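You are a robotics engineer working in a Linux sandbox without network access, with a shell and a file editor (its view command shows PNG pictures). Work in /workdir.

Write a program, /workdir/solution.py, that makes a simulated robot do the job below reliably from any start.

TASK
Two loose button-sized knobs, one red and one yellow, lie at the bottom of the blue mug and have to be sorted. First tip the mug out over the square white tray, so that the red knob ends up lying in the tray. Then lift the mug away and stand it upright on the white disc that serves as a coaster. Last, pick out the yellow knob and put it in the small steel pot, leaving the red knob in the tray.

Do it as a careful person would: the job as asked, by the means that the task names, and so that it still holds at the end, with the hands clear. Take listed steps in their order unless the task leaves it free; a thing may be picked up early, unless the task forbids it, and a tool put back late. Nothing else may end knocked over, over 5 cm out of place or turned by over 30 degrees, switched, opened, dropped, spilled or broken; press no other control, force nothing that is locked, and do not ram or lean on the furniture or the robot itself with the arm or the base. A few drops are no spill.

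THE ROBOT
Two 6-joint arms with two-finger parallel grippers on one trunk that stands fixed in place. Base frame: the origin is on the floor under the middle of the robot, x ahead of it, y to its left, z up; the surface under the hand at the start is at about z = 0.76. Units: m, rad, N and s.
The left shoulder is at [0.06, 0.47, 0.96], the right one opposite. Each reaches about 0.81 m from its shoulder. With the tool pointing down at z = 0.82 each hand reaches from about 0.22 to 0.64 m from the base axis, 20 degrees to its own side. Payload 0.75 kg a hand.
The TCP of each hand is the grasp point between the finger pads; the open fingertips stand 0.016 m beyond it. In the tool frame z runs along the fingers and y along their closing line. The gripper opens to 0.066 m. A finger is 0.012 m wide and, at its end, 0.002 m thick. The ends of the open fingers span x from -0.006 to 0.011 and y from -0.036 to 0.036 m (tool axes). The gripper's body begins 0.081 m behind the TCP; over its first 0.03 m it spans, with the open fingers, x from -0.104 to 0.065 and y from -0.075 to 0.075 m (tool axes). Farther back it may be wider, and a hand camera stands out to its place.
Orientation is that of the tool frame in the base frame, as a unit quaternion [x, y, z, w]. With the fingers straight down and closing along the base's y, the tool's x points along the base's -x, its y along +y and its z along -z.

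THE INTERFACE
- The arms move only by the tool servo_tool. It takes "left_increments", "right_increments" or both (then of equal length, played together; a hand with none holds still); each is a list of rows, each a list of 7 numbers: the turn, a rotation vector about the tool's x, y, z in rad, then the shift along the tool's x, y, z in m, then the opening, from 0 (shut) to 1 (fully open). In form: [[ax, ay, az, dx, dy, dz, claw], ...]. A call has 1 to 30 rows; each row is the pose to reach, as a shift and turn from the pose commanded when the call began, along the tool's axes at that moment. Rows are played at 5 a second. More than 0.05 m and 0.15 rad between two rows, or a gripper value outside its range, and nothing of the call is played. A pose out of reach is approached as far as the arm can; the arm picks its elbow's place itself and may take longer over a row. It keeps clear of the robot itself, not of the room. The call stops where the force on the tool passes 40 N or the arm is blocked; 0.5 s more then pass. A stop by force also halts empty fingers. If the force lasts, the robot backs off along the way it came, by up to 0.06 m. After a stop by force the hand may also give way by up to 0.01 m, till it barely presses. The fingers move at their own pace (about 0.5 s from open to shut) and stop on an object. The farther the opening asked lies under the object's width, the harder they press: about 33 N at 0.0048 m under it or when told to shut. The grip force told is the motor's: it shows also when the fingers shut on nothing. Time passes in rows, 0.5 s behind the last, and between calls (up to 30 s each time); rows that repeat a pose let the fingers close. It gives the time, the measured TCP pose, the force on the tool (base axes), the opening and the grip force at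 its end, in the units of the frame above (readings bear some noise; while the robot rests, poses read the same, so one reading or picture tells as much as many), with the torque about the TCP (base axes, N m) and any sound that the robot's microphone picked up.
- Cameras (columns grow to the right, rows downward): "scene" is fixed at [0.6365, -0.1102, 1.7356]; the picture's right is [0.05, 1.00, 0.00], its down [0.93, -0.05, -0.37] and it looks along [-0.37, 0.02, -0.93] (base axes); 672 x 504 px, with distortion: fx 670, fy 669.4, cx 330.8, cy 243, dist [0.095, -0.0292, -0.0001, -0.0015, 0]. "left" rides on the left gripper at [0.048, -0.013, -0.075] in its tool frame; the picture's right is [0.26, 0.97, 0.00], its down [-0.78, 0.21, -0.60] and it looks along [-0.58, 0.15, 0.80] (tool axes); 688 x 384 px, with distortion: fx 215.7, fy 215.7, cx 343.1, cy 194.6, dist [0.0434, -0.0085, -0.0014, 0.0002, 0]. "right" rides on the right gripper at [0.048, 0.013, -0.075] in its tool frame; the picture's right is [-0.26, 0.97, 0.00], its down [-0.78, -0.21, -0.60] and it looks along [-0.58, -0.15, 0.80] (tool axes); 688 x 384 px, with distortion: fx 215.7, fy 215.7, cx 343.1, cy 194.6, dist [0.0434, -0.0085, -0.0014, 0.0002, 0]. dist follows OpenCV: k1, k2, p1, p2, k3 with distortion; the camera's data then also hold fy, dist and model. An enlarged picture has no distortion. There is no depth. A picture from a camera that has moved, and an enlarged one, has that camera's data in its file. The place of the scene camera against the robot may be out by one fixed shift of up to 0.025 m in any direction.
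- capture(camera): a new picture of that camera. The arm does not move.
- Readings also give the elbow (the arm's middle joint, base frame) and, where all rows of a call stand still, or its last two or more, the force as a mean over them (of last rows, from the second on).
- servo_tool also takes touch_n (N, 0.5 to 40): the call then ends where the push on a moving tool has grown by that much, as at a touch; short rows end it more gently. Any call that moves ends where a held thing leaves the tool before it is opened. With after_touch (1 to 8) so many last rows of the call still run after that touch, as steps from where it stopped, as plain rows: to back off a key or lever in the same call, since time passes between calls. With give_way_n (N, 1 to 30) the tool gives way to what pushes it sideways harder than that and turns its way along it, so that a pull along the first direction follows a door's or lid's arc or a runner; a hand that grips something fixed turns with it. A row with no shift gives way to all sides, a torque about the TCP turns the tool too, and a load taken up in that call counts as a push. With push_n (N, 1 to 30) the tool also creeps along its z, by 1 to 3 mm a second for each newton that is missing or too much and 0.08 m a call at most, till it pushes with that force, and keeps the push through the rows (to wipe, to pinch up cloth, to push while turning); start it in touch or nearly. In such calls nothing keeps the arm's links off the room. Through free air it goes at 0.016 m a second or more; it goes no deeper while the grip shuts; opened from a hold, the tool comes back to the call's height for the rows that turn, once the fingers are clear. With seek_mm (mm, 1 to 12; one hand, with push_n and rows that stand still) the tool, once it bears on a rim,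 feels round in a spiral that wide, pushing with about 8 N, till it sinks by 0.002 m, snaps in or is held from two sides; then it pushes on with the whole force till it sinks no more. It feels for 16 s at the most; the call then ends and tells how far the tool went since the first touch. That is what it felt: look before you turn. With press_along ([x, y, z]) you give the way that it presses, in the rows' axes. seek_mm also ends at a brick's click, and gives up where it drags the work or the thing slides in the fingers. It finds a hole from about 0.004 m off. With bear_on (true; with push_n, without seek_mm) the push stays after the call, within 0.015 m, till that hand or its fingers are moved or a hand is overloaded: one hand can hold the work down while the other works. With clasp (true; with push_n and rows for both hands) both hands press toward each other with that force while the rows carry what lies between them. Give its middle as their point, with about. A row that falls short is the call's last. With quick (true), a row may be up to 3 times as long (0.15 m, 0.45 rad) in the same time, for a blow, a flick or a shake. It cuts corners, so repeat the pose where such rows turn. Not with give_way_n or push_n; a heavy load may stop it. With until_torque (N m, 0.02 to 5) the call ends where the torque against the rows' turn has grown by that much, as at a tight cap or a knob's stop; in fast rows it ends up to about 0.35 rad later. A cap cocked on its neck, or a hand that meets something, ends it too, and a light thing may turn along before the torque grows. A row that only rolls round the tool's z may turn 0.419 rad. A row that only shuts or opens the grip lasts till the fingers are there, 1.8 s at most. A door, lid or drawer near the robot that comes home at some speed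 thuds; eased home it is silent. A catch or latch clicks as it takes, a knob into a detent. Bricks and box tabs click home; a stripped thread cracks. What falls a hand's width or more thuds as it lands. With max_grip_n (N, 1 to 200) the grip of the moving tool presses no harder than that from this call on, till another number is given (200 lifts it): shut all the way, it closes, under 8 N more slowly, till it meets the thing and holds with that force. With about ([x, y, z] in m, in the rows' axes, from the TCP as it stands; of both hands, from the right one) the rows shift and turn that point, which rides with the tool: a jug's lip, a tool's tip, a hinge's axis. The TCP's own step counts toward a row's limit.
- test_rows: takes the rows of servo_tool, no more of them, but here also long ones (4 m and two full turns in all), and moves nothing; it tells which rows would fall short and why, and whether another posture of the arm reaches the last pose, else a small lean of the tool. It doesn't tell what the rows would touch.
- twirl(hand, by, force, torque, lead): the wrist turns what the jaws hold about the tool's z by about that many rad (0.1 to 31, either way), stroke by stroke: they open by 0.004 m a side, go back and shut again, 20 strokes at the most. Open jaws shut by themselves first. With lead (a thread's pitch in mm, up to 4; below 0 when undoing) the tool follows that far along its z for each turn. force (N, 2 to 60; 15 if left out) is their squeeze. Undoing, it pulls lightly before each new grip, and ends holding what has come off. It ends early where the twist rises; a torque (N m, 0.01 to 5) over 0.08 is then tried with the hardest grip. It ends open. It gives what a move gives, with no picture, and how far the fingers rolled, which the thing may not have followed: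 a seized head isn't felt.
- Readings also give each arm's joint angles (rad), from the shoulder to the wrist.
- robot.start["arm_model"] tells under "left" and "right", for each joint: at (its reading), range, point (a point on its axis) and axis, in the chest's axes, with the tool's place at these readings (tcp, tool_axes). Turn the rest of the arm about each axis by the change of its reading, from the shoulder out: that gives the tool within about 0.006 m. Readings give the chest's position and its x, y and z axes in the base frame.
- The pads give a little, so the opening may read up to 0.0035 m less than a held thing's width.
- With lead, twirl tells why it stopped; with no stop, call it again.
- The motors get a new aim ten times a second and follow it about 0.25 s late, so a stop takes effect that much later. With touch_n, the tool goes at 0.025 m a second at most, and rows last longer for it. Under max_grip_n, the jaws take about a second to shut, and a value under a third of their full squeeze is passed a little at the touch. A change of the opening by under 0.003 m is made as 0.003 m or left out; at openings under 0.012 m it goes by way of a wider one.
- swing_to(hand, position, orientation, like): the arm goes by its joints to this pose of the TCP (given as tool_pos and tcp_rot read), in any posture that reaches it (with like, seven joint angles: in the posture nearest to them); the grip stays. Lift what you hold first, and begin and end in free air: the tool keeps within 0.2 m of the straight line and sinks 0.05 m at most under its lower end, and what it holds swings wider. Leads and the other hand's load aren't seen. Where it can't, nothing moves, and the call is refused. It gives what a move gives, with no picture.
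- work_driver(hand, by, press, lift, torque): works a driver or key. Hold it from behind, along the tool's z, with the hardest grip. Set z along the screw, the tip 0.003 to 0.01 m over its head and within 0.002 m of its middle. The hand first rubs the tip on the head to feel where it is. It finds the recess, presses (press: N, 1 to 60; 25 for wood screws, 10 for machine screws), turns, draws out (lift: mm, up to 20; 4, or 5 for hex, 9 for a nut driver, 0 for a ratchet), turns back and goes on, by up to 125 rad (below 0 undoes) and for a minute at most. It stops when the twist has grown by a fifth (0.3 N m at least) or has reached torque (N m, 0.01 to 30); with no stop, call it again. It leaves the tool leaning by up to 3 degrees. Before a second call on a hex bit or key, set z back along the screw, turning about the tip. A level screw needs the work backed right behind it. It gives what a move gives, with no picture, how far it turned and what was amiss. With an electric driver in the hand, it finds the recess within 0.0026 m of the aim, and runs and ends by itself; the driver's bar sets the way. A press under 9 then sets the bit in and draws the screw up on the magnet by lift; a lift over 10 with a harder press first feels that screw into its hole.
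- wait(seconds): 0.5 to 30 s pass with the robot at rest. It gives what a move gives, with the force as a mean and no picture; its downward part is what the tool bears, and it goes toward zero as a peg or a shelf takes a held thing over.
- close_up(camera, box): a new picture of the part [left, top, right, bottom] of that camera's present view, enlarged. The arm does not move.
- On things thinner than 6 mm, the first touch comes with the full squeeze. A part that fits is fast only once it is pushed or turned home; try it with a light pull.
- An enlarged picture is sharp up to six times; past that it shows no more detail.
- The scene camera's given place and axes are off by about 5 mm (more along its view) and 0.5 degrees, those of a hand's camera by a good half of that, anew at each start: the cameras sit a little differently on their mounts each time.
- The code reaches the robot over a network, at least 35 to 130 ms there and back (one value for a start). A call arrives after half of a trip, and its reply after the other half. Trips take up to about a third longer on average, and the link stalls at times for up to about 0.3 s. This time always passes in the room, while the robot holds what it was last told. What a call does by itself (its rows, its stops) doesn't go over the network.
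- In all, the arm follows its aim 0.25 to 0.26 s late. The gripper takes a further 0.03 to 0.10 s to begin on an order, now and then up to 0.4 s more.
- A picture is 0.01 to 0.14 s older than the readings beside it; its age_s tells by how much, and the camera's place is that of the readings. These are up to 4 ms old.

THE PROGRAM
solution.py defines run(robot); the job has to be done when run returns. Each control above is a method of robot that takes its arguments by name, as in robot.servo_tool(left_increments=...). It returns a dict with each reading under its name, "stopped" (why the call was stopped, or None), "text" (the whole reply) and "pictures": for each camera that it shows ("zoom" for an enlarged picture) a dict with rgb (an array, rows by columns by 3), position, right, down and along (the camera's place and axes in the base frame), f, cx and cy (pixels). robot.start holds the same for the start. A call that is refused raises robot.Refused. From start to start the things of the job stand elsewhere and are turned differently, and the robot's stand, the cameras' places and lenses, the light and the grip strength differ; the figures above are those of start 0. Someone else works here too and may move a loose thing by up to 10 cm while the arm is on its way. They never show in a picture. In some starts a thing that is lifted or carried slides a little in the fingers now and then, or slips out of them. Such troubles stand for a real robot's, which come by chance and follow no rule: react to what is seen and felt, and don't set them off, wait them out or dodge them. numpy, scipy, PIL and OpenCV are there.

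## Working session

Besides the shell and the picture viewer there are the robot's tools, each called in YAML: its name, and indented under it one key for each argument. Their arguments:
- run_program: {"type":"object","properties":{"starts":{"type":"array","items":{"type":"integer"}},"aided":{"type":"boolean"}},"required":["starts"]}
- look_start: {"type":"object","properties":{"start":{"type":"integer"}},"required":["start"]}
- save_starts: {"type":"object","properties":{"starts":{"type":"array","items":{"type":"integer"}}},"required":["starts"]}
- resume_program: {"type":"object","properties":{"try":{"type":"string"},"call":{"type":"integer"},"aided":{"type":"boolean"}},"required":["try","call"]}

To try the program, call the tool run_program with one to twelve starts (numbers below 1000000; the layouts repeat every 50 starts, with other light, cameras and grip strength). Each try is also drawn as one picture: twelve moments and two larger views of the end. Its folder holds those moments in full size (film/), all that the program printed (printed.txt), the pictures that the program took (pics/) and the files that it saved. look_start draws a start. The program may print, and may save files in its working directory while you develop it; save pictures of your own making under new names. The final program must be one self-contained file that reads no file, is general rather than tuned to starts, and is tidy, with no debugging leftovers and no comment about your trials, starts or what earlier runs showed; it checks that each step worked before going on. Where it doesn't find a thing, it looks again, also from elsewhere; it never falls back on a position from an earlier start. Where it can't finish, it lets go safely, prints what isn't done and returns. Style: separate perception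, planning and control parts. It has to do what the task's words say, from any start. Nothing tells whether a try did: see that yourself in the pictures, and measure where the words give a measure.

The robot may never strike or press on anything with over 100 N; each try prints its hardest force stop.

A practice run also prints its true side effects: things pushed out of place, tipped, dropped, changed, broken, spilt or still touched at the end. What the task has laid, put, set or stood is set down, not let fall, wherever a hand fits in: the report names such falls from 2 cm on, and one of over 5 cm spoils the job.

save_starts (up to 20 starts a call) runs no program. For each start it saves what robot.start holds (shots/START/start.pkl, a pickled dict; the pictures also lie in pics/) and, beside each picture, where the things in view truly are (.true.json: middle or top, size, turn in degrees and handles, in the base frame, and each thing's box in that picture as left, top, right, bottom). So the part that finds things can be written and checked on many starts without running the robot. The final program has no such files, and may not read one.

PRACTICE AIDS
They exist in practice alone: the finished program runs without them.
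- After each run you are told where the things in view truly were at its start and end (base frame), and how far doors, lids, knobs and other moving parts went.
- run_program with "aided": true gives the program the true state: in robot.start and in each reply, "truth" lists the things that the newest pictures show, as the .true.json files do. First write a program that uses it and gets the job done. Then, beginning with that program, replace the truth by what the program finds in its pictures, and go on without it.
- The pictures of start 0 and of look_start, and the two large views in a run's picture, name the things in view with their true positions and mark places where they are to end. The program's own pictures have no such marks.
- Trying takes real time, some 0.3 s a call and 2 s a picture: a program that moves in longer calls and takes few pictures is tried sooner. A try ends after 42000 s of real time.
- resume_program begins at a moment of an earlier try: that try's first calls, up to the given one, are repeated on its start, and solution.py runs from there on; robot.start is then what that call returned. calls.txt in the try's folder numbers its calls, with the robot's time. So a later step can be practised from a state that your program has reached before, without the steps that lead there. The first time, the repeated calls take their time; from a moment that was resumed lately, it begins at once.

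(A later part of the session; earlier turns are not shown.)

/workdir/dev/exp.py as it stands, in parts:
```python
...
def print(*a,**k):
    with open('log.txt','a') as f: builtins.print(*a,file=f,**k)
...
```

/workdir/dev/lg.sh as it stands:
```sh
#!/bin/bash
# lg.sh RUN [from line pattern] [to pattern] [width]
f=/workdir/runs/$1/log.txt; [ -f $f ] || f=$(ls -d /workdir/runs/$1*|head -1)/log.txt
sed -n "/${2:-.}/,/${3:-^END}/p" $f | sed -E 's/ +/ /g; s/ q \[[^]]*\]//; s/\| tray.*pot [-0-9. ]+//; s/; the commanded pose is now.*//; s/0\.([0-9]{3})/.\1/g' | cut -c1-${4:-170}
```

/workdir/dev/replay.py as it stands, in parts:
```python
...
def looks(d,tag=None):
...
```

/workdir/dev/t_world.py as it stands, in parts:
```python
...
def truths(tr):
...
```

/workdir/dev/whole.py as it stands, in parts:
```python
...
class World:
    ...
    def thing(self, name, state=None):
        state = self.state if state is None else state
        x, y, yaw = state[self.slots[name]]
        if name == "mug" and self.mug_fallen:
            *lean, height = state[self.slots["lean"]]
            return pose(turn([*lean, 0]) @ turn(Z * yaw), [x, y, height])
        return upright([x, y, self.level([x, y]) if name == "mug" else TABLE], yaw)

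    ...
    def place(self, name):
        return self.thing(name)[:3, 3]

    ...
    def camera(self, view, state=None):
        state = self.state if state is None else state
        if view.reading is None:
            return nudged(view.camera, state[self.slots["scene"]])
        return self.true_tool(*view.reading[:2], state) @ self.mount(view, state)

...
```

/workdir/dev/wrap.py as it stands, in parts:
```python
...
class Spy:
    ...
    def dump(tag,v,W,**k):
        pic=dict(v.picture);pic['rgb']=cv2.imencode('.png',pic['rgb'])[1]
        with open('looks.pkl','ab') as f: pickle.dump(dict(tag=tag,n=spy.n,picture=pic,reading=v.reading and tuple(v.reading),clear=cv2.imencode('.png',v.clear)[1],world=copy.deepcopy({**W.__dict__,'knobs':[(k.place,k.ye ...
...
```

```bash
cd /workdir && sed -n 400,770p dev/src/b_view.py
```

```text
    hull = cv2.convexHull(view.project(points, camera).astype(np.float32))[:, 0]
    hull = np.vstack([hull, hull[:1]])
    lengths = np.r_[0, np.cumsum(np.linalg.norm(np.diff(hull, axis=0), axis=1))]
    pixels = np.array([np.interp(np.arange(count) / count * lengths[-1], lengths, values) for values in hull.T]).T
    return pixels, unit(np.roll(pixels, -1, axis=0) - np.roll(pixels, 1, axis=0))[:, ::-1] * [1, -1]


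def fit_knob(view, camera, spot):
    """The pose of a knob near a spot on a floor that fits the picture best, and how well, from 0 to 1."""
    scale = view.focal[0] / np.linalg.norm(spot - camera[:3, 3])
    for step, slack in ((0.0015, 0.0025), (0.0005, 0.0012)):
        shifts = np.array([(x, y, 0) for x in range(-4, 5) for y in range(-4, 5)]) * step
        moves = view.project(spot + shifts, camera) - view.project(spot, camera)
        scores = []
        for stance in STANCES:
            pixels, normals = silhouette(view, camera, apply(stance, KNOB_POINTS) + spot)
            scores.append(match(view, pixels + moves[:, None], normals, np.full(len(pixels), DARK), slack * scale) / len(pixels))
        stance, shift = np.unravel_index(np.argmax(scores), np.shape(scores))
        spot = spot + shifts[shift]
    return shifted(STANCES[stance], spot), np.max(scores)


def yellowness(view, camera, points):
    """The yellow area less the red within the convex body of these points, in square millimetres."""
    white = np.percentile(view.rgb[view.clear > 0], 90, axis=0)
    red, green, blue = (view.rgb[(view.covered(points, camera) & view.clear) > 0] / white).T
    vivid = (red - blue > 0.08) & (red > 1.8 * blue)
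    hue = (green - blue)[vivid] / (red - blue)[vivid]
    pixel = (1000 * np.linalg.norm(points.mean(axis=0) - camera[:3, 3]) / view.focal[0]) ** 2
    return pixel * ((hue > 0.45).sum() - (hue < 0.25).sum())


def find_knobs(view, camera, area):
    """The knobs that a picture shows in an area, two at the most."""
    view.clear &= view.covered(area.border, camera)
    for body in area.screens:
        view.hide(body, camera)
    girth = edge(*ring(KNOB_RADIUS, KNOB_HEIGHT / 2, 20), DARK)
    scores, knobs = match_shifted(view, camera, girth, area.spots, 0.005) / len(girth.points), []
    for _ in range(5):
        if len(knobs) == 2 or scores.max() < 0.2:
            break
        spot = area.spots[scores.argmax()]
        scores[np.linalg.norm(area.spots - spot, axis=1) < 0.012] = 0
        place, score = fit_knob(view, camera, spot)
        if score > 0.42 and all(np.linalg.norm(place[:3, 3] - knob.centre) > 0.014 for knob in knobs):
            knobs.append(Knob(place, yellowness(view, camera, apply(place, 1.1 * KNOB_POINTS))))
    return knobs


class World:
    """A Kalman filter over the things' places and over what the arms and cameras misread.

    A thing has x, y and yaw. A fallen mug also has a `lean`: a level rotation vector, and its foot's height.
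    Each arm has joint offsets, a shift of its foot, a misplacement of its camera, and a `drift`:
    the rest of its error, which holds only near the posture in which it was seen.
    """

    DRIFT = np.r_[np.full(3, 0.006), np.full(3, 0.002)]
    UNKNOWN = np.array([0.05, 0.05, 0.5])
    LEAN = np.array([0.2, 0.2, 0.01])

    def __init__(self):
        spreads = {"scene": np.r_[np.full(3, 0.01), np.full(3, 0.015)], **{name: self.UNKNOWN for name in OUTLINES}}
        spreads["lean"] = self.LEAN
        for side in SHOULDER:
            spreads[side, "joints"] = np.array([0.02, 0.015, 0.015, 0.05, 0.035, 0.05])
            spreads[side, "foot"] = np.full(3, 0.003)
            spreads[side, "mount"] = np.r_[np.full(3, 0.005), np.full(3, 0.0015)]
            spreads[side, "drift"] = self.DRIFT
        ends = np.cumsum([len(s) for s in spreads.values()])
        self.slots = {key: np.arange(end - len(s), end) for (key, s), end in zip(spreads.items(), ends)}
        self.state = np.zeros(ends[-1])
        self.covariance = np.diag(np.concatenate(list(spreads.values())) ** 2)
        self.known = set()
        # The cameras that have seen each thing at its present place.
        self.witnesses = {name: set() for name in OUTLINES}
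        self.handle_known = False
        # Whether the mug may have fallen over, and the evidence that its ends have then been told apart rightly.
        self.mug_handled, self.mouth_evidence = False, 0.0
        # The knobs that lie in the open, in the tray or on the table.
        self.knobs = []
        # From where to where in x the table is known to be there and free of devices.
        self.free_span = [np.inf, -np.inf]
        self.seen_from = {side: np.zeros(6) for side in SHOULDER}

    # ---- what the estimate says ----

    def thing(self, name, state=None):
        state = self.state if state is None else state
        x, y, yaw = state[self.slots[name]]
        if name == "mug" and self.mug_fallen:
            *lean, height = state[self.slots["lean"]]
            return pose(turn([*lean, 0]) @ turn(Z * yaw), [x, y, height])
        return upright([x, y, self.level([x, y]) if name == "mug" else TABLE], yaw)

    @property
    def mug_fallen(self):
        return bool(self.state[self.slots["lean"]].any())

    def place(self, name):
        return self.thing(name)[:3, 3]

    def in_tray(self, point):
        x, y, yaw = self.state[self.slots["tray"]]
        offset = (point[0] - x + 1j * (point[1] - y)) * np.exp(-1j * yaw)
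        return "tray" in self.known and max(abs(offset.real), abs(offset.imag)) < TRAY_HALF

    def on_disc(self, point):
        return "disc" in self.known and np.hypot(*(point[:2] - self.state[self.slots["disc"][:2]])) < DISC_RADIUS

    def level(self, point):
        """The height of the surface under a point."""
        return TABLE + TRAY_FLOOR * self.in_tray(point) + DISC_HEIGHT * self.on_disc(point)

    def inside(self, name):
        """The area within the tray, the pot or the mug."""
        axis = np.arange(-0.108, 0.109, 0.003)
        grid = np.array([(x, y, 0) for x in axis for y in axis])
        if name == "tray":
            spots = grid + TRAY_FLOOR * Z
            border = np.array([(x, y, TRAY_HEIGHT) for x in (-0.117, 0.117) for y in (-0.117, 0.117)])
        else:
            floor, top = (POT_FLOOR, POT_HEIGHT) if name == "pot" else (MUG_FLOOR, MUG_HEIGHT)
            spots, border = grid[np.hypot(*grid[:, :2].T) < RADII[name] - 0.011] + floor * Z, ring(RADII[name] - 0.003, top, 24)[0]
        return Area(apply(self.thing(name), spots), apply(self.thing(name), border), self.screens() if name == "tray" else [])

    def screens(self):
        """Points round the mug and round the pot."""
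        return [apply(self.thing(name), body) for name, body in (("mug", MUG_POINTS), ("pot", POT_POINTS)) if name in self.known]

    def on_table(self, middle, half):
        """A square area of the bare table."""
        axis = np.arange(-half, half, 0.003)
        spots = np.array([(middle[0] + x, middle[1] + y, TABLE) for x in axis for y in axis])
        bare = np.abs(apply(inverse(self.thing("tray")), spots)[:, :2]).max(axis=1) > TRAY_HALF + 0.007
        for name in self.known & {"mug", "pot"}:
            bare &= np.hypot(*(spots - self.place(name))[:, :2].T) > RADII[name] + 0.007
        corners = np.array([(x, y, 0) for x in (-1, 1) for y in (-1, 1)]) * (half + 0.02)
        return Area(spots[bare & (spots[:, 0] < self.free_span[1])], corners + [*middle[:2], TABLE], self.screens())

    def around(self, knob):
        """The area close round a knob."""
        area = self.inside("tray") if self.in_tray(knob.centre) else self.on_table(knob.centre, 0.04)
        return area._replace(spots=area.spots[np.linalg.norm(area.spots - knob.centre, axis=1) < 0.04])

    def drift_share(self, side, joints):
        return np.exp(-(np.linalg.norm(joints - self.seen_from[side]) / 1.0) ** 2)

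    def true_tool(self, side, joints, state=None):
        state = self.state if state is None else state
        tool = shifted(tool_at(side, joints + state[self.slots[side, "joints"]]), state[self.slots[side, "foot"]])
        return nudged(tool, self.drift_share(side, joints) * state[self.slots[side, "drift"]])

    def joints_for(self, side, tool, near):
        """The joint readings, nearest to `near`, at which the tool truly has this pose; None if out of reach."""
        offsets = self.state[self.slots[side, "joints"]]
        joints = near
        for _ in range(2):
            drift = self.drift_share(side, joints) * self.state[self.slots[side, "drift"]]
            options = postures(side, shifted(nudged(tool, -drift), -self.state[self.slots[side, "foot"]]))
            if not options:
                return None
            joints = min((near + wrap(q - offsets - near) for q in options), key=lambda q: np.abs(q - near).sum())
        return joints

    def camera(self, view, state=None):
        state = self.state if state is None else state
        if view.reading is None:
            return nudged(view.camera, state[self.slots["scene"]])
        return self.true_tool(*view.reading[:2], state) @ self.mount(view, state)

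    def mount(self, view, state=None):
        """A hand camera's pose in its tool's frame."""
        state = self.state if state is None else state
        return nudged(inverse(view.reading.tool) @ view.camera, state[self.slots[view.reading.side, "mount"]])

    # ---- changing the estimate ----

    def reset(self, slots, values, spreads):
        self.state[slots] = values
        self.covariance[slots, :] = self.covariance[:, slots] = 0
        self.covariance[slots, slots] = np.square(spreads)

    def assume(self, name, place, spread=UNKNOWN):
        """Put a thing in a pose, forgetting all that was known of it."""
        lean = unit(np.cross(Z, place[:3, 2])) * np.arccos(min(1.0, place[2, 2]))
        if name == "mug":
            self.mouth_evidence *= self.thing(name)[:2, 2] @ place[:2, 2]
            self.reset(self.slots["lean"], [*lean[:2], place[2, 3]] if np.linalg.norm(lean) > 0.1 else 0, self.LEAN)
        self.reset(self.slots[name], [*place[:2, 3], bearing(turn(-lean) @ place[:3, 0])], spread)
        self.known.add(name)
        self.witnesses[name] = set()

    def widen_free_span(self):
        """Where things stand, the table is free."""
        for name in self.known:
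            x = apply(self.thing(name), OUTLINES[name](Z).points)[:, 0]
            self.free_span = [min(self.free_span[0], x.min()), max(self.free_span[1], x.max() + 0.005)]

    def age(self, view):
        """Let the drift fade with the change of posture, and allow that the things have crept."""
        for name in self.known:
            self.covariance[self.slots[name], self.slots[name]] += np.square([0.001, 0.001, 0.008])
        if view.reading is not None:
            side, joints = view.reading[:2]
            slots, share = self.slots[side, "drift"], self.drift_share(side, joints)
            self.state[slots] *= share
            self.covariance[slots, :] *= share
            self.covariance[:, slots] *= share
            self.covariance[slots, slots] += (1.02 - share ** 2) * self.DRIFT ** 2
            self.seen_from[side] = joints

    def outline(self, name, eye, state):
        """A thing's outline for an eye in its own frame, without what the mug or the pot hides of it."""
        place = self.thing(name, state)
        if name == "mug" and self.mug_fallen:
            return fallen_mug_outline(eye)
        outline = mug_mouth_outline() if name == "mug" and place[2, 3] > TABLE else OUTLINES[name](eye)
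        if name == "mug" and self.handle_known:
            outline = joined([outline, handle_outline(eye)])
        shows = np.ones(len(outline.points), bool)
        for other, height in (("mug", MUG_HEIGHT), ("pot", POT_HEIGHT)):
            if other != name and other in self.known:
                foot = self.thing(other, state)[:3, 3]
                points, origin = apply(place, outline.points) - foot, apply(place, eye) - foot
                farther = np.hypot(*(points - origin)[:, :2].T) > np.hypot(*origin[:2]) - RADII[other]
                shows &= ~(farther & behind_cylinder(points, origin, RADII[other] + 0.004, height + 0.004))
        return only(outline, shows)

    def involved(self, view, names):
        """The entries of the state that bear on where these things show in a view."""
        keys = ["scene"] if view.reading is None else [(view.reading.side, k) for k in ("joints", "foot", "mount", "drift")]
        return np.concatenate([self.slots[key] for key in keys + list(names) + ["lean"] * ("mug" in names and self.mug_fallen)])

    def align(self, view, names):
        """A first guess of the state, by trying out the three ways in which the picture is least certain."""
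        camera, parts = self.camera(view), {}
        for name in names:
            outline = self.outline(name, apply(inverse(self.thing(name)), camera[:3, 3]), self.state)
            pixels = view.project(apply(self.thing(name), outline.points), camera)
            parts[name] = only(outline, (np.abs(pixels - view.centre) < 0.55 * view.size).all(axis=1))
        if sum(len(part.points) for part in parts.values()) < 16:
            return self.state
        whole = joined(placed(part, self.thing(name)) for name, part in parts.items())

        def shown(state):
            return view.project(np.vstack([apply(self.thing(n, state), p.points) for n, p in parts.items()]), self.camera(view, state)).ravel()

        root = np.linalg.cholesky(self.covariance)
        ways, sizes, mixes = np.linalg.svd(slopes_of(shown, self.state, self.involved(view, names)) @ root, full_matrices=False)
        spreads = sizes[:3] / np.sqrt(len(whole.points))
        slack = max(4.0, 0.3 * np.prod(spreads) ** (1 / 3))
        grid = np.array(list(itertools.product(*(np.arange(-n, n + 1) * slack / s for s in spreads for n in [int(3.3 * s / slack)]))))
        pixels, normals = view.normals(whole.points, whole.tangents, camera)
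        placings = pixels + (grid * sizes[:3] @ ways[:, :3].T).reshape(len(grid), -1, 2)
        scores = match(view, placings, normals, whole.kinds, slack) - 0.3 * (grid ** 2).sum(axis=1)
        return self.state + root @ (grid[scores.argmax()] @ mixes[:3])

    def fit(self, view, name, state):
        """Fit a thing to a picture, from a guess of the state. Keeps the result, and says so, if it is borne out."""
        result = trace(view, lambda eye: self.outline(name, eye, state),
                       lambda trial: inverse(self.thing(name, trial)) @ self.camera(view, trial),
                       state, self.state, self.covariance, self.involved(view, [name]), 0.001 if name == "disc" else 0.0003)
        if result and name == "mug" and self.mug_handled and not self.witnesses[name]:
            blue = blueness(view, self.camera(view, result[0]), self.thing(name, result[0])) > -0.02
            if blue.sum() < max(0.7 * len(blue) - 4, 20 * self.mug_fallen):
                return False
        if result:
            self.state, self.covariance = result
            self.witnesses[name].add(view.reading and view.reading.side)
        return bool(result)

    def plausible(self, name, place):
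        """Whether a thing can stand there: only the mug may stand on the tray or the disc."""
        others = [other for other in self.known - {name} if {name, other} not in ({"mug", "tray"}, {"mug", "disc"})]
        return all(np.hypot(*(place[:2] - self.place(other)[:2])) > 0.75 * (RADII[name] + RADII[other]) for other in others)

    def search(self, view, name):
        """Look for a thing round about where it stood or, if that isn't sure, all over the table."""
        nearby = self.place(name)[:2, None] + [-0.14, 0.14]
        area = nearby if name in self.known and len(self.witnesses[name]) > 1 else WORKSPACE
        if name == "pot" and "disc" in self.known:
            # The disc's edge would pass for the pot's rim.
            view = copy.deepcopy(view)
            view.hide(apply(self.thing("disc"), ring(DISC_RADIUS + 0.005, 0, 24)[0]), self.camera(view))
        attitudes = [pose(turn(Z * yaw)) for yaw in np.arange(12 if name == "tray" else 1) * np.pi / 24]
        places = candidates(view, self.camera(view), OUTLINES[name], attitudes, area, {"tray": 0.01, "disc": 0.005}.get(name, 0.003))
        if name == "mug" and self.mug_handled:
            places += candidates(view, self.camera(view), fallen_mug_outline, fallen_attitudes(), nearby, 0.006)
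        for place in places:
            if self.plausible(name, place[:3, 3]):
                trial = copy.deepcopy(self)
                trial.assume(name, place)
                trial.handle_known &= name != "mug"
                if trial.fit(view, name, trial.state) and (name != "mug" or trial.in_view(view, name)):
                    trial.knobs = self.knobs
                    vars(self).update(vars(trial))
                    return True
        return False

    def find_handle(self, view):
        """Turn the mug to where its handle shows."""
        angle, score = handle_turn(view, self.camera(view), self.thing("mug"))
        slot = self.slots["mug"][2:]
        if score > 4 and not (self.handle_known and abs(angle) < 0.15):
            self.reset(slot, self.state[slot] + angle, 0.1)
            self.handle_known = True
            self.fit(view, "mug", self.state)
        return score > 4

    def find_mouth(self, view):
        """Turn a fallen mug end for end if the pictures speak for that; tells whether its ends are known."""
        camera, mug = self.camera(view), self.thing("mug")
        other = mug @ pose(turn(X * np.pi), MUG_HEIGHT * Z)
        self.mouth_evidence += mouth_score(view, camera, mug) - mouth_score(view, camera, other)
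        if self.mouth_evidence < 0:
            self.assume("mug", other)
            self.fit(view, "mug", self.state)
        self.find_handle(view)
        return self.mouth_evidence > 1

    def note_knobs(self, found):
        """Take in the knobs that a picture shows; returns those that they are taken for."""
        noted = []
        for new in found:
            old = min(self.knobs, key=lambda knob: np.linalg.norm(knob.centre - new.centre), default=None)
            if old is None or old in noted or np.linalg.norm(old.centre - new.centre) > 0.014:
                self.knobs.append(new)
                noted.append(new)
            else:
                old.place, old.yellowness = new.place, old.yellowness + new.yellowness
                noted.append(old)
        return noted

    def in_view(self, view, name):
        camera, place = self.camera(view), self.thing(name)
        points = apply(place, MUG_BODY if name == "mug" else OUTLINES[name](Z).points)
        return view.sample(view.clear, view.project(points, camera)[:, None]).mean() > 0.5

    def recognise(self, view):
        """Fit the known things one by one, beginning with the one that lets most of them fit. Returns their names."""
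        names = [name for name in OUTLINES if name in self.known]
        guess, best, most = self.align(view, names), self, set()
        for first in names:
            trial = copy.deepcopy(self)
            if trial.fit(view, first, guess):
                seen = {first}
                for name in 2 * names:
                    if name not in seen and trial.fit(view, name, trial.align(view, [name])):
                        seen.add(name)
                if len(seen) > len(most):
                    best, most = trial, seen
                if not any(trial.in_view(view, name) for name in self.known - seen):
                    break
        self.state, self.covariance, self.witnesses = best.state, best.covariance, best.witnesses
        return most

    def observe(self, view, wanted=()):
        """Update from a picture; the `wanted` things are searched for if they aren't where they were.

        Returns the names of what was seen, and "turn" if it showed which way the mug is turned.
        """
        self.age(view)
        seen = self.recognise(view)
        seen.update(name for name in OUTLINES if name in set(wanted) - seen and self.search(view, name))
        if "mug" in seen and (self.find_mouth(view) if self.mug_fallen else self.find_handle(view)):
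            seen.add("turn")
        return seen
```

```bash
cd /workdir && dev/lg.sh 032_start102 'DROP' '#240' 190 | grep -v -E '^ look' | head -90
```

```text
 DROP knob at [.366 .063 .875]
PRINT #100 t=167 Trying again: the knob slipped from the fingers.
> recover #100 t=166.9
 l follow #101 at [.364 0.07 .944] err [ 1. -1.1 11.7] 1.4° w 0.0 F 10
 l follow #102 at [0.23 0.32 1.17] err [-2.6 3.6 6.3] 1.7° w 65.9 F 9
> sort_knobs #102 t=173.2
> count_knobs #102 t=173.2
> confirm #102 t=173.2 tray
 knobs #105 right -> [ .325 -.033 .772] t96 y-25 | knob .323 -.032 .773 t97 y105 | knob .362 .070 .768 t0 y161
 knobs #107 left -> [ .324 -0.03 .772] t180 y-47 | knob .323 -.032 .773 t97 y105 | knob .362 .070 .768 t0 y161
 knobs #109 scene -> [ .325 -.034 .772] t96 y-39 | knob .323 -.032 .773 t97 y105 | knob .362 .070 .768 t0 y161
> holds_knob #109 t=173.2 pot
> locate #109 t=173.2 left pot
 l follow #110 at [.352 .259 1.018] err [-0.7 0.5 8.6] 1.6° w 65.9 F 16
 l follow #112 at [.354 .258 .918] err [ 2.1 -0.7 9.6] 1.7° w 65.9 F 8
 knobs #114 left -> | knob .323 -.032 .773 t97 y105 | knob .362 .070 .768 t0 y161
> locate #114 t=181.2 left pot
 l follow #115 at [.352 .259 1.018] err [-0.5 -0.4 8.9] 1.8° w 65.9 F 7
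 l follow #117 at [.359 .271 .918] err [ 1.4 -2.6 8.9] 1.5° w 65.9 F 8
 knobs #119 left -> | knob .323 -.032 .773 t97 y105 | knob .362 .070 .768 t0 y161
> locate #119 t=186.3 left pot
 l follow #120 at [.352 .259 1.018] err [0.1 0.6 8.7] 1.6° w 65.9 F 10
 l follow #122 at [.342 .248 .918] err [ 1.3 -1.2 9.8] 1.5° w 65.9 F 7
 knobs #124 left -> | knob .323 -.032 .773 t97 y105 | knob .362 .070 .768 t0 y161
 l follow #125 at [0.23 0.32 1.17] err [-2.4 3. 5.5] 1.7° w 65.9 F 8
 r follow #126 at [ .326 -.133 .948] err [ 1.6 -1.3 2.8] 0.6° w 65.6 F 17
 knobs #128 right -> | knob .323 -.032 .773 t97 y105 | knob .362 .070 .768 t0 y161
 r follow #129 at [ 0.23 -0.32 1.17] err [ 0.4 -1.9 1.2] 0.6° w 65.6 F 6
 l follow #130 at [ .301 -.011 .948] err [ 0.8 -0.4 12.7] 1.2° w 65.9 F 21
 knobs #132 left -> [ .325 -.035 .772] t96 y-24 | knob .323 -.032 .773 t97 y105 | knob .362 .070 .768 t0 y161
 l follow #133 at [0.23 0.32 1.17] err [-3.1 3. 5.6] 1.4° w 65.9 F 10
 r follow #134 at [ .449 -.138 .948] err [0.3 1.1 2.3] 0.5° w 65.6 F 29
 knobs #136 right -> [ .325 -.034 .772] t96 y-74 | knob .323 -.032 .773 t97 y105 | knob .362 .070 .768 t0 y161
 r follow #137 at [ 0.23 -0.32 1.17] err [ 1. -1.1 -0.8] 0.5° w 65.6 F 11
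 l follow #138 at [.391 .024 .937] err [ 1.2 -1.4 14.3] 1.5° w 65.9 F 16
 knobs #140 left -> | knob .323 -.032 .773 t97 y105 | knob .362 .070 .768 t0 y161
> holds_knob #140 t=231.6 mug
> locate #140 t=231.6 left mug
 l follow #141 at [.405 .137 1.018] err [ 0. -0.7 13.3] 2.0° w 65.9 F 10
 l follow #143 at [.447 .097 .919] err [ 2.5 -0.3 12.2] 1.5° w 65.9 F 33
 knobs #145 left -> | knob .323 -.032 .773 t97 y105 | knob .362 .070 .768 t0 y161
> locate #145 t=237.2 left mug
 l follow #146 at [.406 .137 1.018] err [-1. 1.5 11.4] 1.4° w 65.9 F 24
 l follow #148 at [.453 0.11 .919] err [-0. -2.4 12.7] 1.5° w 65.9 F 30
 knobs #150 left -> | knob .323 -.032 .773 t97 y105 | knob .362 .070 .768 t0 y161
> locate #150 t=242.4 left mug
 l follow #151 at [.405 .137 1.018] err [-0.6 1.7 11.2] 1.2° w 65.9 F 23
 l follow #153 at [.434 0.09 .919] err [ 1.1 -0.3 13.5] 1.5° w 65.9 F 29
 knobs #155 left -> | knob .323 -.032 .773 t97 y105 | knob .362 .070 .768 t0 y161
 l follow #156 at [.301 .071 .978] err [ 1.9 -0.6 11. ] 1.5° w 65.9 F 25
 knobs #158 left -> [.364 0.07 .769] t180 y240 | knob .323 -.032 .773 t97 y105 | knob .362 .070 .768 t0 y161
> inspect #158 t=250.9
 l follow #159 at [0.38 .048 .877] err [ 0.1 -2.6 12.8] 1.4° w 65.9 F 8
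 knobs #161 left -> [.366 .069 .768] t0 y279 | knob .323 -.032 .773 t97 y105 | knob .362 .070 .768 t0 y161
> pot_knob #161 t=253.8
> take_knob #161 t=253.8 left
> hover #161 t=253.8 left
 l follow #162 at [.355 .062 .824] err [ 2.7 -2.7 11.9] 1.5° w 33.9 F 18
 l settle x2 #164 at [.355 .062 .824] err [-0.3 -0.8 1.3] 0.3° w 33.9 F 6
 knobs #166 left -> | knob .323 -.032 .773 t97 y105 | knob .362 .070 .768 t0 y161
PRINT #166 t=261 Trying again: the knob is not where it was.
> recover #166 t=261.3
 l follow #167 at [.347 .057 .893] err [-0.8 -1.3 1.6] 0.2° w 33.9 F 9
 l follow #168 at [0.23 0.32 1.17] err [-0.8 -0.8 -0. ] 0.5° w 65.9 F 9
> sort_knobs #168 t=268.4
> count_knobs #168 t=268.4
> confirm #168 t=268.4 tray
 knobs #171 right -> [ .326 -.033 .772] t96 y-26 [ .435 -.101 .772] t96 y-200 | knob .323 -.032 .773 t97 y105 | knob .362 .070 .768 t0 y161
 knobs #173 left -> [ .325 -0.03 .772] t180 y-47 | knob .323 -.032 .773 t97 y105 | knob .362 .070 .768 t0 y161
 knobs #175 scene -> [ .326 -.034 .772] t96 y-31 | knob .323 -.032 .773 t97 y105 | knob .362 .070 .768 t0 y161
> inspect #175 t=268.4
 r follow #176 at [ 0.44 -.074 .881] err [2.1 0.2 2.8] 0.7° w 65.6 F 31
 knobs #178 right -> | knob .323 -.032 .773 t97 y105 | knob .362 .070 .768 t0 y161
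> holds_knob #178 t=275.7 pot
> locate #178 t=275.7 left pot
 r follow #179 at [ 0.23 -0.32 1.17] err [ 1.3 -0.9 0.4] 0.6° w 65.6 F 8
 l follow #180 at [.352 .259 1.018] err [-0.5 -0.9 2.4] 0.4° w 65.9 F 15
 l follow #182 at [.355 .258 .918] err [-0.8 -1.1 2.6] 0.8° w 65.9 F 7
 knobs #184 left -> | knob .323 -.032 .773 t97 y105 | knob .362 .070 .768 t0 y161
> locate #184 t=287.4 left pot
 l follow #185 at [.352 .259 1.018] err [-0.6 -1.5 0.8] 0.9° w 65.9 F 9
 l follow #187 at [0.36 .272 .918] err [-0.4 -2.2 1.3] 0.9° w 65.9 F 7
 knobs #189 left -> | knob .323 -.032 .773 t97 y105 | knob .362 .070 .768 t0 y161
> locate #189 t=292.7 left pot
 l follow #190 at [.352 .259 1.018] err [ 0.3 -0.6 1.8] 0.7° w 65.9 F 9
 l follow #192 at [.343 .248 .918] err [ 0.1 -1.3 1.2] 0.6° w 65.9 F 7
 knobs #194 left -> | knob .323 -.032 .773 t97 y105 | knob .362 .070 .768 t0 y161
 l follow #195 at [0.23 0.32 1.17] err [-0. 0.7 1. ] 0.4° w 65.9 F 9
 r follow #196 at [ .326 -.133 .948] err [1.4 0.1 2.3] 0.8° w 65.6 F 18
 knobs #198 right -> | knob .323 -.032 .773 t97 y105 | knob .362 .070 .768 t0 y161
```

View /workdir/runs/032_start102/film.png

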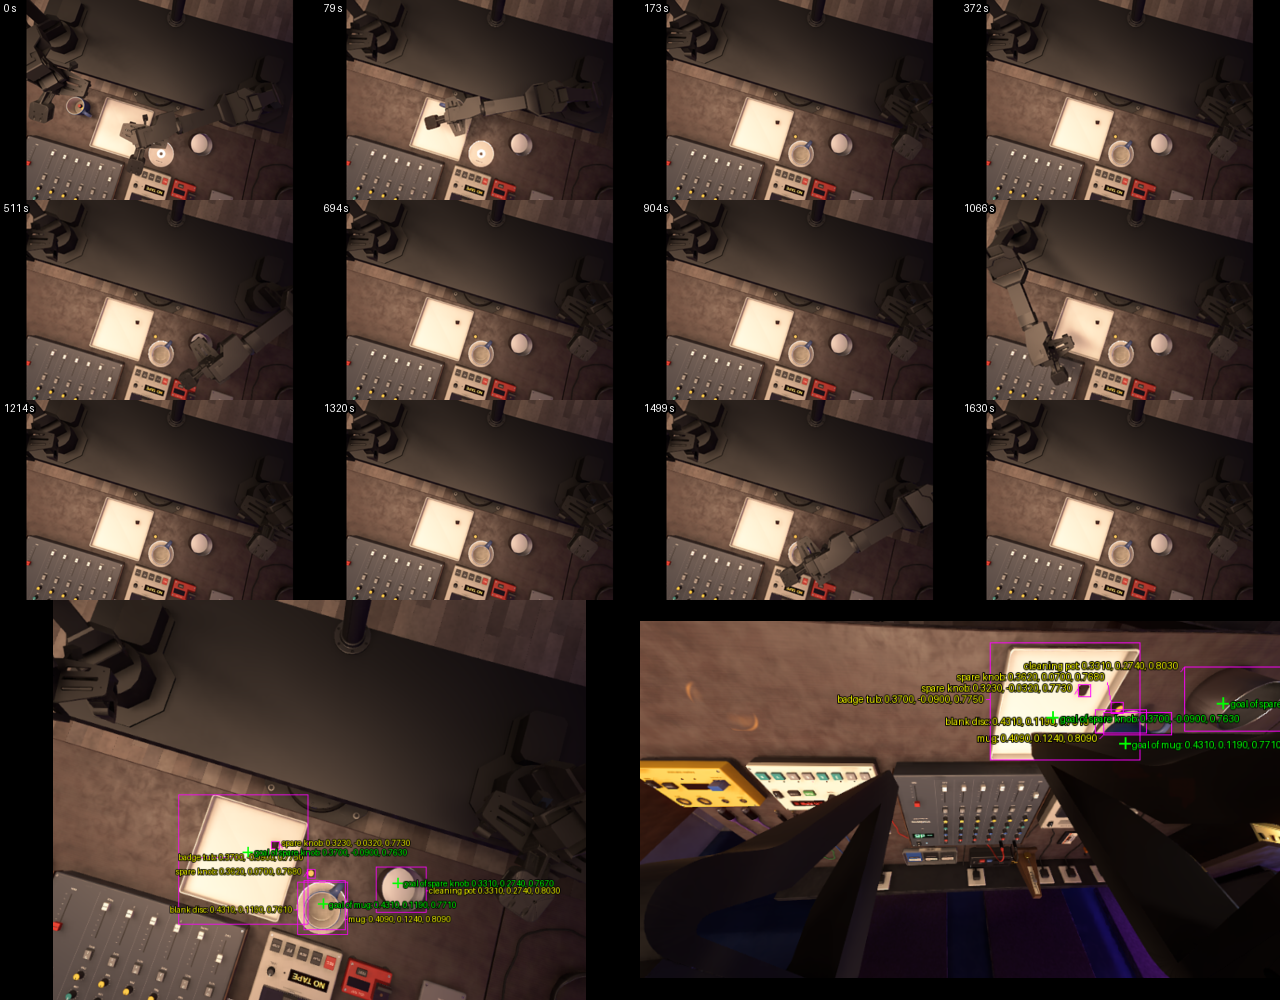

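```bash
cd /workdir && cat dev/v_knob.py; cat dev/t_knob.py; ls runs/032_start102/pics | sed -n 60,70p; dev/lg.sh 032_start69 'DROP' 'END' 200 | grep -E 'knobs|PRINT|^> (drag|shift|take|pot)' | grep -v -- '-> |' | head -40
```

```text
"""v_knob.py RUN:n,n ... draws knob fits"""
import sys; sys.path.insert(0,'/workdir/dev')
from replay import *
import whole
ims=[];fk=whole.fit_knob;tried=[]
def spy(*a): r=fk(*a);tried.append(r);return r
whole.fit_knob=spy
for a in sys.argv[1:]:
    d,ns=a.split(':');ns=[int(n) for n in ns.split(',')]
    for r in looks('/workdir/runs/'+d,'knob'):
        if r['n']>max(ns): break
        if r['n'] not in ns: continue
        W,v=r['W'],r['v'];cam=W.camera(v);tried.clear();ks=find_knobs(v,cam,Area(*r['area']))
        print(d,r['n'],[('%.3f %.3f t%d'%(*p[:2,3],np.degrees(np.arccos(p[2,2]))),round(float(s),2)) for p,s in tried],[round(k.yellowness) for k in ks])
        im=np.ascontiguousarray((v.rgb*(0.7+0.3*v.clear[...,None])).astype(np.uint8))
        for p,s in tried:
            for q in silhouette(v,cam,apply(p,KNOB_POINTS))[0]: cv2.circle(im,tuple(q.astype(int).tolist()),1,(0,255,0) if s>.42 else (255,0,0),-1)
        k=min(460/im.shape[1],400/im.shape[0]);im=cv2.resize(im,None,fx=k,fy=k);o=np.zeros((400,460,3),np.uint8);o[:im.shape[0],:im.shape[1]]=im[:400,:460];ims.append(o)
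while len(ims)%3: ims.append(ims[0]*0)
cv2.imwrite('/tmp/m.png',np.vstack([np.hstack(ims[i:i+3]) for i in range(0,len(ims),3)])[...,::-1])
import sys; sys.path.insert(0,'/workdir/dev')
from replay import *
import time
ims=[]
def keep(v,pts,cam):
    m=np.zeros_like(v.clear);cv2.fillConvexPoly(m,cv2.convexHull(np.clip(v.project(pts,cam),-2e4,2e4).astype(np.int32)),1);v.clear&=m
for d in sorted(sum([glob.glob('/workdir/runs/%s*'%a) for a in sys.argv[1:]],[])):
    for r in looks(d,'knob'):
        v=r['v'];W=r['W'];cam=W.camera(v);tray=W.thing('tray');t0=time.time()
        ks=[t for t in r['truth'] or [] if t['name']=='spare knob']
        keep(v,apply(tray,lattice((-.117,-.117,.03),(.117,.117,.03),1)),cam)
        a=np.arange(-.108,.109,.003);spots=apply(tray,np.array([(x,y,.003) for x in a for y in a]))
        found=find_knobs(v,cam,spots,3);s=''
        for k in found:
            t=min(ks,key=lambda t:np.linalg.norm(t['centre']-k.centre));e=(k.centre-t['centre'])[:2]*1e3
            tilt=np.degrees(np.arccos(k.place[2,2]))
            s+=' | %.2f e %4.1f %4.1f t%3d/%3d r%3d y%3d'%(k.score,*e,tilt,t['tilt'],k.red,k.yellow)
            p=v.project(k.centre,cam);sc=v.focal[0]/np.linalg.norm(k.centre-cam[:3,3])*.025
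            M=np.array([[60/sc,0,60-p[0]*60/sc],[0,60/sc,60-p[1]*60/sc]])
            im=cv2.warpAffine(r['raw'],M,(120,120),flags=cv2.INTER_CUBIC)
            for q in silhouette(v,cam,apply(k.place,KNOB_POINTS))[0]: cv2.circle(im,tuple(int(a) for a in (M@np.r_[q,1])*16),10,(0,255,0),-1,cv2.LINE_AA,4)
            cv2.putText(im,'%s#%d %.2f'%(d[-1:],r['n'],k.score),(2,12),0,.4,(0,0,255),1);ims.append(im)
        print(d[-2:],r['n'],(v.reading.side if v.reading else 'scene')[0],'%.1fs'%(time.time()-t0),s)
while len(ims)%13: ims.append(ims[0]*0)
cv2.imwrite('/tmp/m.png',np.vstack([np.hstack(ims[i:i+13]) for i in range(0,len(ims),13)])[...,::-1])
093_left.png
096_scene.json
096_scene.png
097_right.json
097_right.png
098_zoom.json
098_zoom.png
099_left.json
099_left.png
1001_right.json
1001_right.png
PRINT #105 t=170 Trying again: the knob slipped from the fingers.
> sort_knobs #107 t=176.1
> count_knobs #107 t=176.1
 knobs #110 right -> [.297 .059 .772] t96 y-286 | knob .304 .055 .773 t97 y173 | knob .419 .099 .769 t97 y139
 knobs #112 left -> [.297 0.06 .772] t96 y-5 | knob .304 .055 .773 t97 y173 | knob .419 .099 .769 t97 y139
 knobs #114 scene -> [.301 .049 .772] t96 y-167 [.296 .065 .772] t96 y-162 | knob .304 .055 .773 t97 y173 | knob .419 .099 .769 t97 y139
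 knobs #117 left -> [.297 .058 .772] t96 y-16 | knob .304 .055 .773 t97 y173 | knob .419 .099 .769 t97 y139
> pot_knob #117 t=184.0
> shift_knob #117 t=184.0
> drag_knob #117 t=184.0 left
 knobs #122 left -> [.296 .059 .772] t96 y-3 | knob .304 .055 .773 t97 y173 | knob .419 .099 .769 t97 y139
 knobs #127 left -> [.296 .058 .771] t0 y-2 | knob .304 .055 .773 t97 y173 | knob .419 .099 .769 t97 y139
 knobs #132 left -> [.296 .059 .772] t96 y0 | knob .304 .055 .773 t97 y173 | knob .419 .099 .769 t97 y139
 knobs #136 left -> [.297 .059 .772] t96 y-3 | knob .304 .055 .773 t97 y173 | knob .419 .099 .769 t97 y139
> count_knobs #138 t=213.9
 knobs #142 right -> [.296 .057 .772] t96 y-262 | knob .302 .053 .773 t97 y163 | knob .419 .099 .769 t97 y139
 knobs #144 left -> [.295 .058 .772] t96 y0 | knob .302 .053 .773 t97 y163 | knob .419 .099 .769 t97 y139
 knobs #146 scene -> [.299 .047 .772] t96 y-170 [.295 .062 .772] t96 y-170 | knob .302 .053 .773 t97 y163 | knob .419 .099 .769 t97 y139
 knobs #149 left -> [.295 .057 .772] t96 y-22 | knob .302 .053 .773 t97 y163 | knob .419 .099 .769 t97 y139
 knobs #172 left -> [.295 .056 .772] t96 y-25 | knob .302 .053 .773 t97 y163 | knob .419 .099 .769 t97 y139
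 knobs #176 right -> [.296 .055 .772] t96 y-353 | knob .302 .053 .773 t97 y163 | knob .419 .099 .769 t97 y139
 knobs #201 left -> [.412 .103 .769] t96 y62 | knob .302 .053 .773 t97 y163 | knob .419 .099 .769 t97 y139
 knobs #204 left -> [.413 .101 .769] t96 y39 | knob .302 .053 .773 t97 y163 | knob .419 .099 .769 t97 y139
> pot_knob #204 t=314.9
> take_knob #204 t=314.9 left
PRINT #208 t=321 Trying again: the knob is not where it was.
> sort_knobs #210 t=328.5
> count_knobs #210 t=328.5
 knobs #213 right -> [.296 .056 .772] t96 y-258 | knob .302 .053 .773 t97 y163 | knob .419 .099 .769 t97 y139
 knobs #215 left -> [.296 .057 .772] t96 y-1 | knob .302 .053 .773 t97 y163 | knob .419 .099 .769 t97 y139
 knobs #217 scene -> [.298 .048 .772] t96 y-170 | knob .302 .053 .773 t97 y163 | knob .419 .099 .769 t97 y139
 knobs #240 left -> [.295 .057 .772] t96 y-28 | knob .302 .053 .773 t97 y163 | knob .419 .099 .769 t97 y139
 knobs #269 left -> [.414 .103 .769] t96 y53 | knob .302 .053 .773 t97 y163 | knob .419 .099 .769 t97 y139
 knobs #272 left -> [.413 .101 .769] t96 y41 | knob .302 .053 .773 t97 y163 | knob .419 .099 .769 t97 y139
> pot_knob #272 t=418.7
> take_knob #272 t=418.7 left
PRINT #275 t=424 Trying again: the knob is not where it was.
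> sort_knobs #277 t=431.1
> count_knobs #277 t=431.1
 knobs #280 right -> [.295 .057 .772] t96 y-262 | knob .302 .053 .773 t97 y163 | knob .419 .099 .769 t97 y139
```

```bash
cd /workdir && python3 dev/v_knob.py 032_start102:161,166 032_start69:114,208,275 032_start102:171
```

```text
032_start102 161 [('0.352 0.033 t96', 0.23), ('0.382 0.033 t96', 0.27), ('0.368 0.097 t96', 0.33), ('0.366 0.069 t0', 0.47), ('0.362 0.033 t96', 0.22)] [280]
032_start102 166 [('0.369 0.075 t96', 0.32), ('0.367 0.072 t96', 0.27), ('0.363 0.041 t96', 0.3), ('0.383 0.041 t96', 0.25), ('0.349 0.040 t96', 0.32)] []
032_start69 114 [('0.301 0.049 t96', 0.8), ('0.296 0.065 t96', 0.72)] [-168, -163]
032_start69 208 [('0.426 0.096 t96', 0.3), ('0.410 0.097 t96', 0.28), ('0.412 0.106 t96', 0.31), ('0.428 0.096 t96', 0.3)] []
032_start69 275 [('0.421 0.096 t96', 0.28), ('0.411 0.098 t96', 0.3), ('0.412 0.106 t96', 0.3), ('0.422 0.110 t96', 0.1)] []
032_start102 171 [('0.326 -0.033 t96', 0.88), ('0.435 -0.101 t96', 0.55)] [-27, -200]
```

View /tmp/m.png

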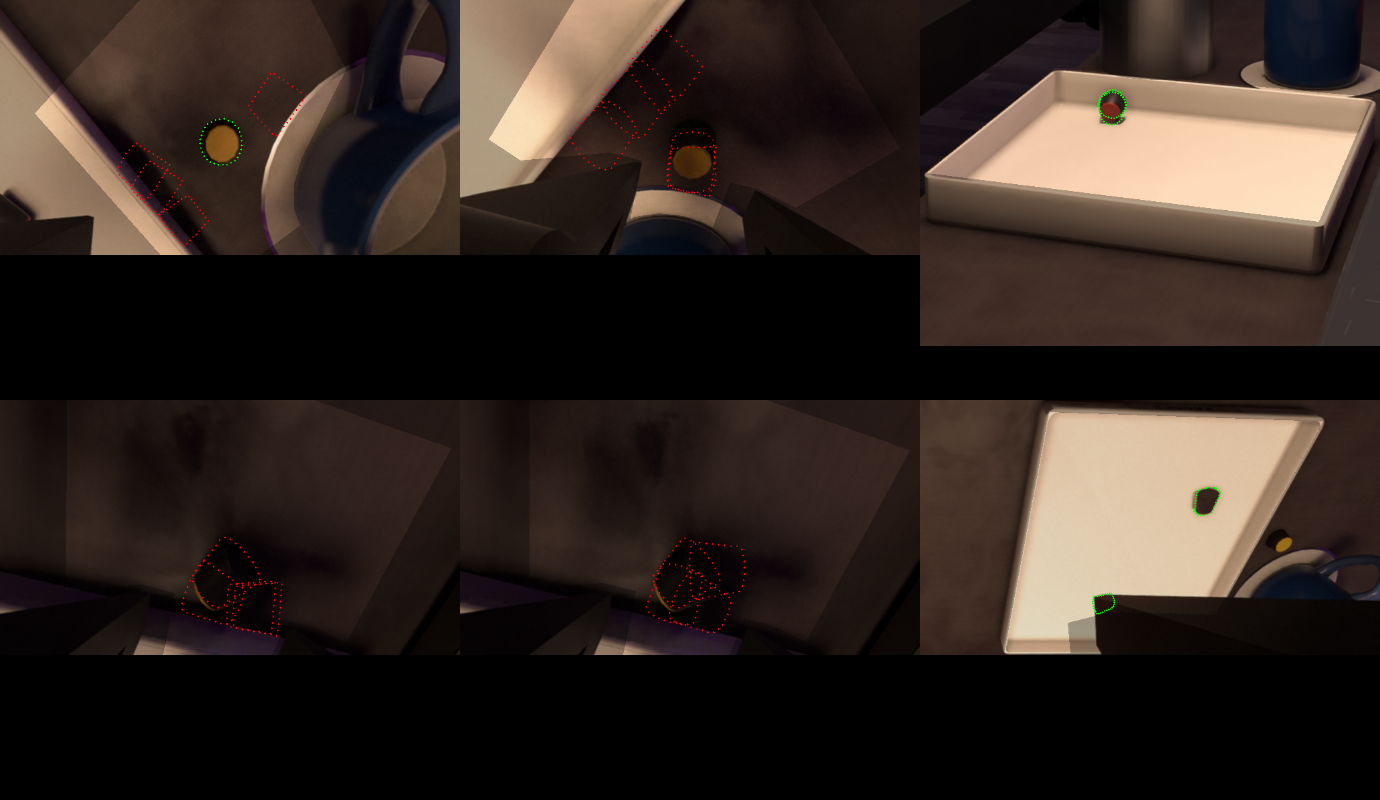

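```bash
cd /workdir && cat dev/replay.py; nproc; free -g | head -2; du -sh runs; grep -l 'knob slipped' runs/*/log.txt; grep -c '^> take_knob' runs/0{18,19,20,21,22,23,24,25}*/log.txt | awk -F: '{s+=$2} END{print s}'; sed -n '/def truths/,/^def [a-df-z]/p' dev/t_world.py | head -30
```

```text
"""load the looks recorded by wrap.py"""
import sys,pickle,glob; sys.path.insert(0,'/workdir/dev')
from whole import *
from t_world import truths,err,draw
def looks(d,tag=None):
    with open(d+'/looks.pkl','rb') as f:
        while True:
            try: r=pickle.load(f)
            except EOFError: return
            if tag and r['tag']!=tag: continue
            pic=dict(r['picture']);pic['rgb']=cv2.imdecode(pic['rgb'],1)
            v=View(pic,r['reading'] and Reading(*r['reading']));v.clear=cv2.imdecode(r['clear'],0)
            W=World();w=dict(r['world'])
            if 'swell' in w['slots']:
                k=np.concatenate([w['slots'][n] for n in W.slots]);w.update(slots=W.slots,state=w['state'][k],covariance=w['covariance'][np.ix_(k,k)])
            if 'lean' not in w['slots']:
                st,cv=W.state.copy(),W.covariance.copy();ks=[k for k in W.slots if k!='lean']
                a=np.concatenate([W.slots[k] for k in ks]);b=np.concatenate([w['slots'][k] for k in ks])
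                st[a]=w['state'][b];cv[np.ix_(a,a)]=w['covariance'][np.ix_(b,b)];w.update(slots=W.slots,state=st,covariance=cv)
            W.__dict__.update(w);W.knobs=[Knob(*k) for k in W.knobs];r['W']=W;r['v']=v;r['raw']=pic['rgb']
            yield r
if __name__=='__main__':
    d=sorted(glob.glob('/workdir/runs/%s*'%sys.argv[1]))[0];ns=[int(a) for a in sys.argv[2:]];ims=[]
    for r in looks(d,'look'):
        if ns and r['n'] not in ns: continue
        seen=r['W'].observe(r['v'],r['wanted']);print(r['n'],r['v'].reading.side if r['v'].reading else 'scene',sorted(seen),err(r['W'],truths(r['truth'] or [])))
        ims.append(cv2.resize(draw(r['W'],r['v'],seen),(688,440)) if r['v'].reading is None else cv2.copyMakeBorder(cv2.resize(draw(r['W'],r['v'],seen),(688,384)),0,56,0,0,0))
    while len(ims)%2: ims.append(ims[0]*0)
    cv2.imwrite('/tmp/m.png',np.vstack([np.hstack(ims[i:i+2]) for i in range(0,len(ims),2)])[...,::-1])
2
               total        used        free      shared  buff/cache   available
Mem:               3           0           3           0           0           3
5.6G	runs
runs/032_start101/log.txt
runs/032_start102/log.txt
runs/032_start65/log.txt
runs/032_start66/log.txt
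runs/032_start69/log.txt
87
def truths(tr):
    o={}
    for t in tr:
        if 'centre' not in t: continue
        n={'mug':'mug','badge tub':'tray','blank disc':'disc','cleaning pot':'pot'}.get(t['name'])
        if n:
            c=np.array(t['centre'][:2]);y=np.radians(t['yaw'])
            if n=='mug': c=c-0.019*heading(y)[:2]
            o[n]=np.r_[c,y]
    return o
def draw(W,v,seen):
```

```bash
cd /workdir && cat > dev/mk_knobset.py <<'EOF'
"""collect recorded knob views with truth (moved into the estimate's frame)"""
import sys; sys.path.insert(0,'/workdir/dev')
from replay import *
out=open('/workdir/dev/knobset.pkl','wb');n=0
for d in sorted(sum([glob.glob('/workdir/runs/%s*'%a) for a in sys.argv[1:]],[])):
    seen={};names=[]
    try:
      for r in looks(d,'knob'):
        W,v=r['W'],r['v'];cam=W.camera(v);tr=r['truth'] or []
        ks=[t for t in tr if t['name']=='spare knob' and 'centre' in t];T=truths(tr)
        if 'area' not in r or 'tray' not in T: continue
        off=np.r_[W.place('tray')[:2]-T['tray'][:2],0]
        key=(tuple((cam[:3,3]*50).round()),tuple((np.mean(r['area'][0],axis=0)*50).round()),tuple(tuple(np.round(k['centre'],2)) for k in ks))
        if key in seen: continue
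        seen[key]=1;n+=1
        pic=dict(r['picture'])
        pickle.dump(dict(run=d.split('/')[-1],n=r['n'],picture=pic,reading=r['reading'],clear=r['clear'],cam=cam,area=r['area'],
            knobs=[(np.array(k['centre'])+off,k['tilt'],k['yaw']) for k in ks],tray=W.thing('tray')),out)
    except Exception as e: print(d,repr(e)[:80])
print(n)
EOF
time python3 dev/mk_knobset.py 021 022 023 024 025 032; ls -la dev/knobset.pkl
```

```text
625
-rw-r--r-- 1 agent agent 259011711 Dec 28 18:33 dev/knobset.pkl
real	0m24.825s
user	0m20.997s
sys	0m1.920s
```

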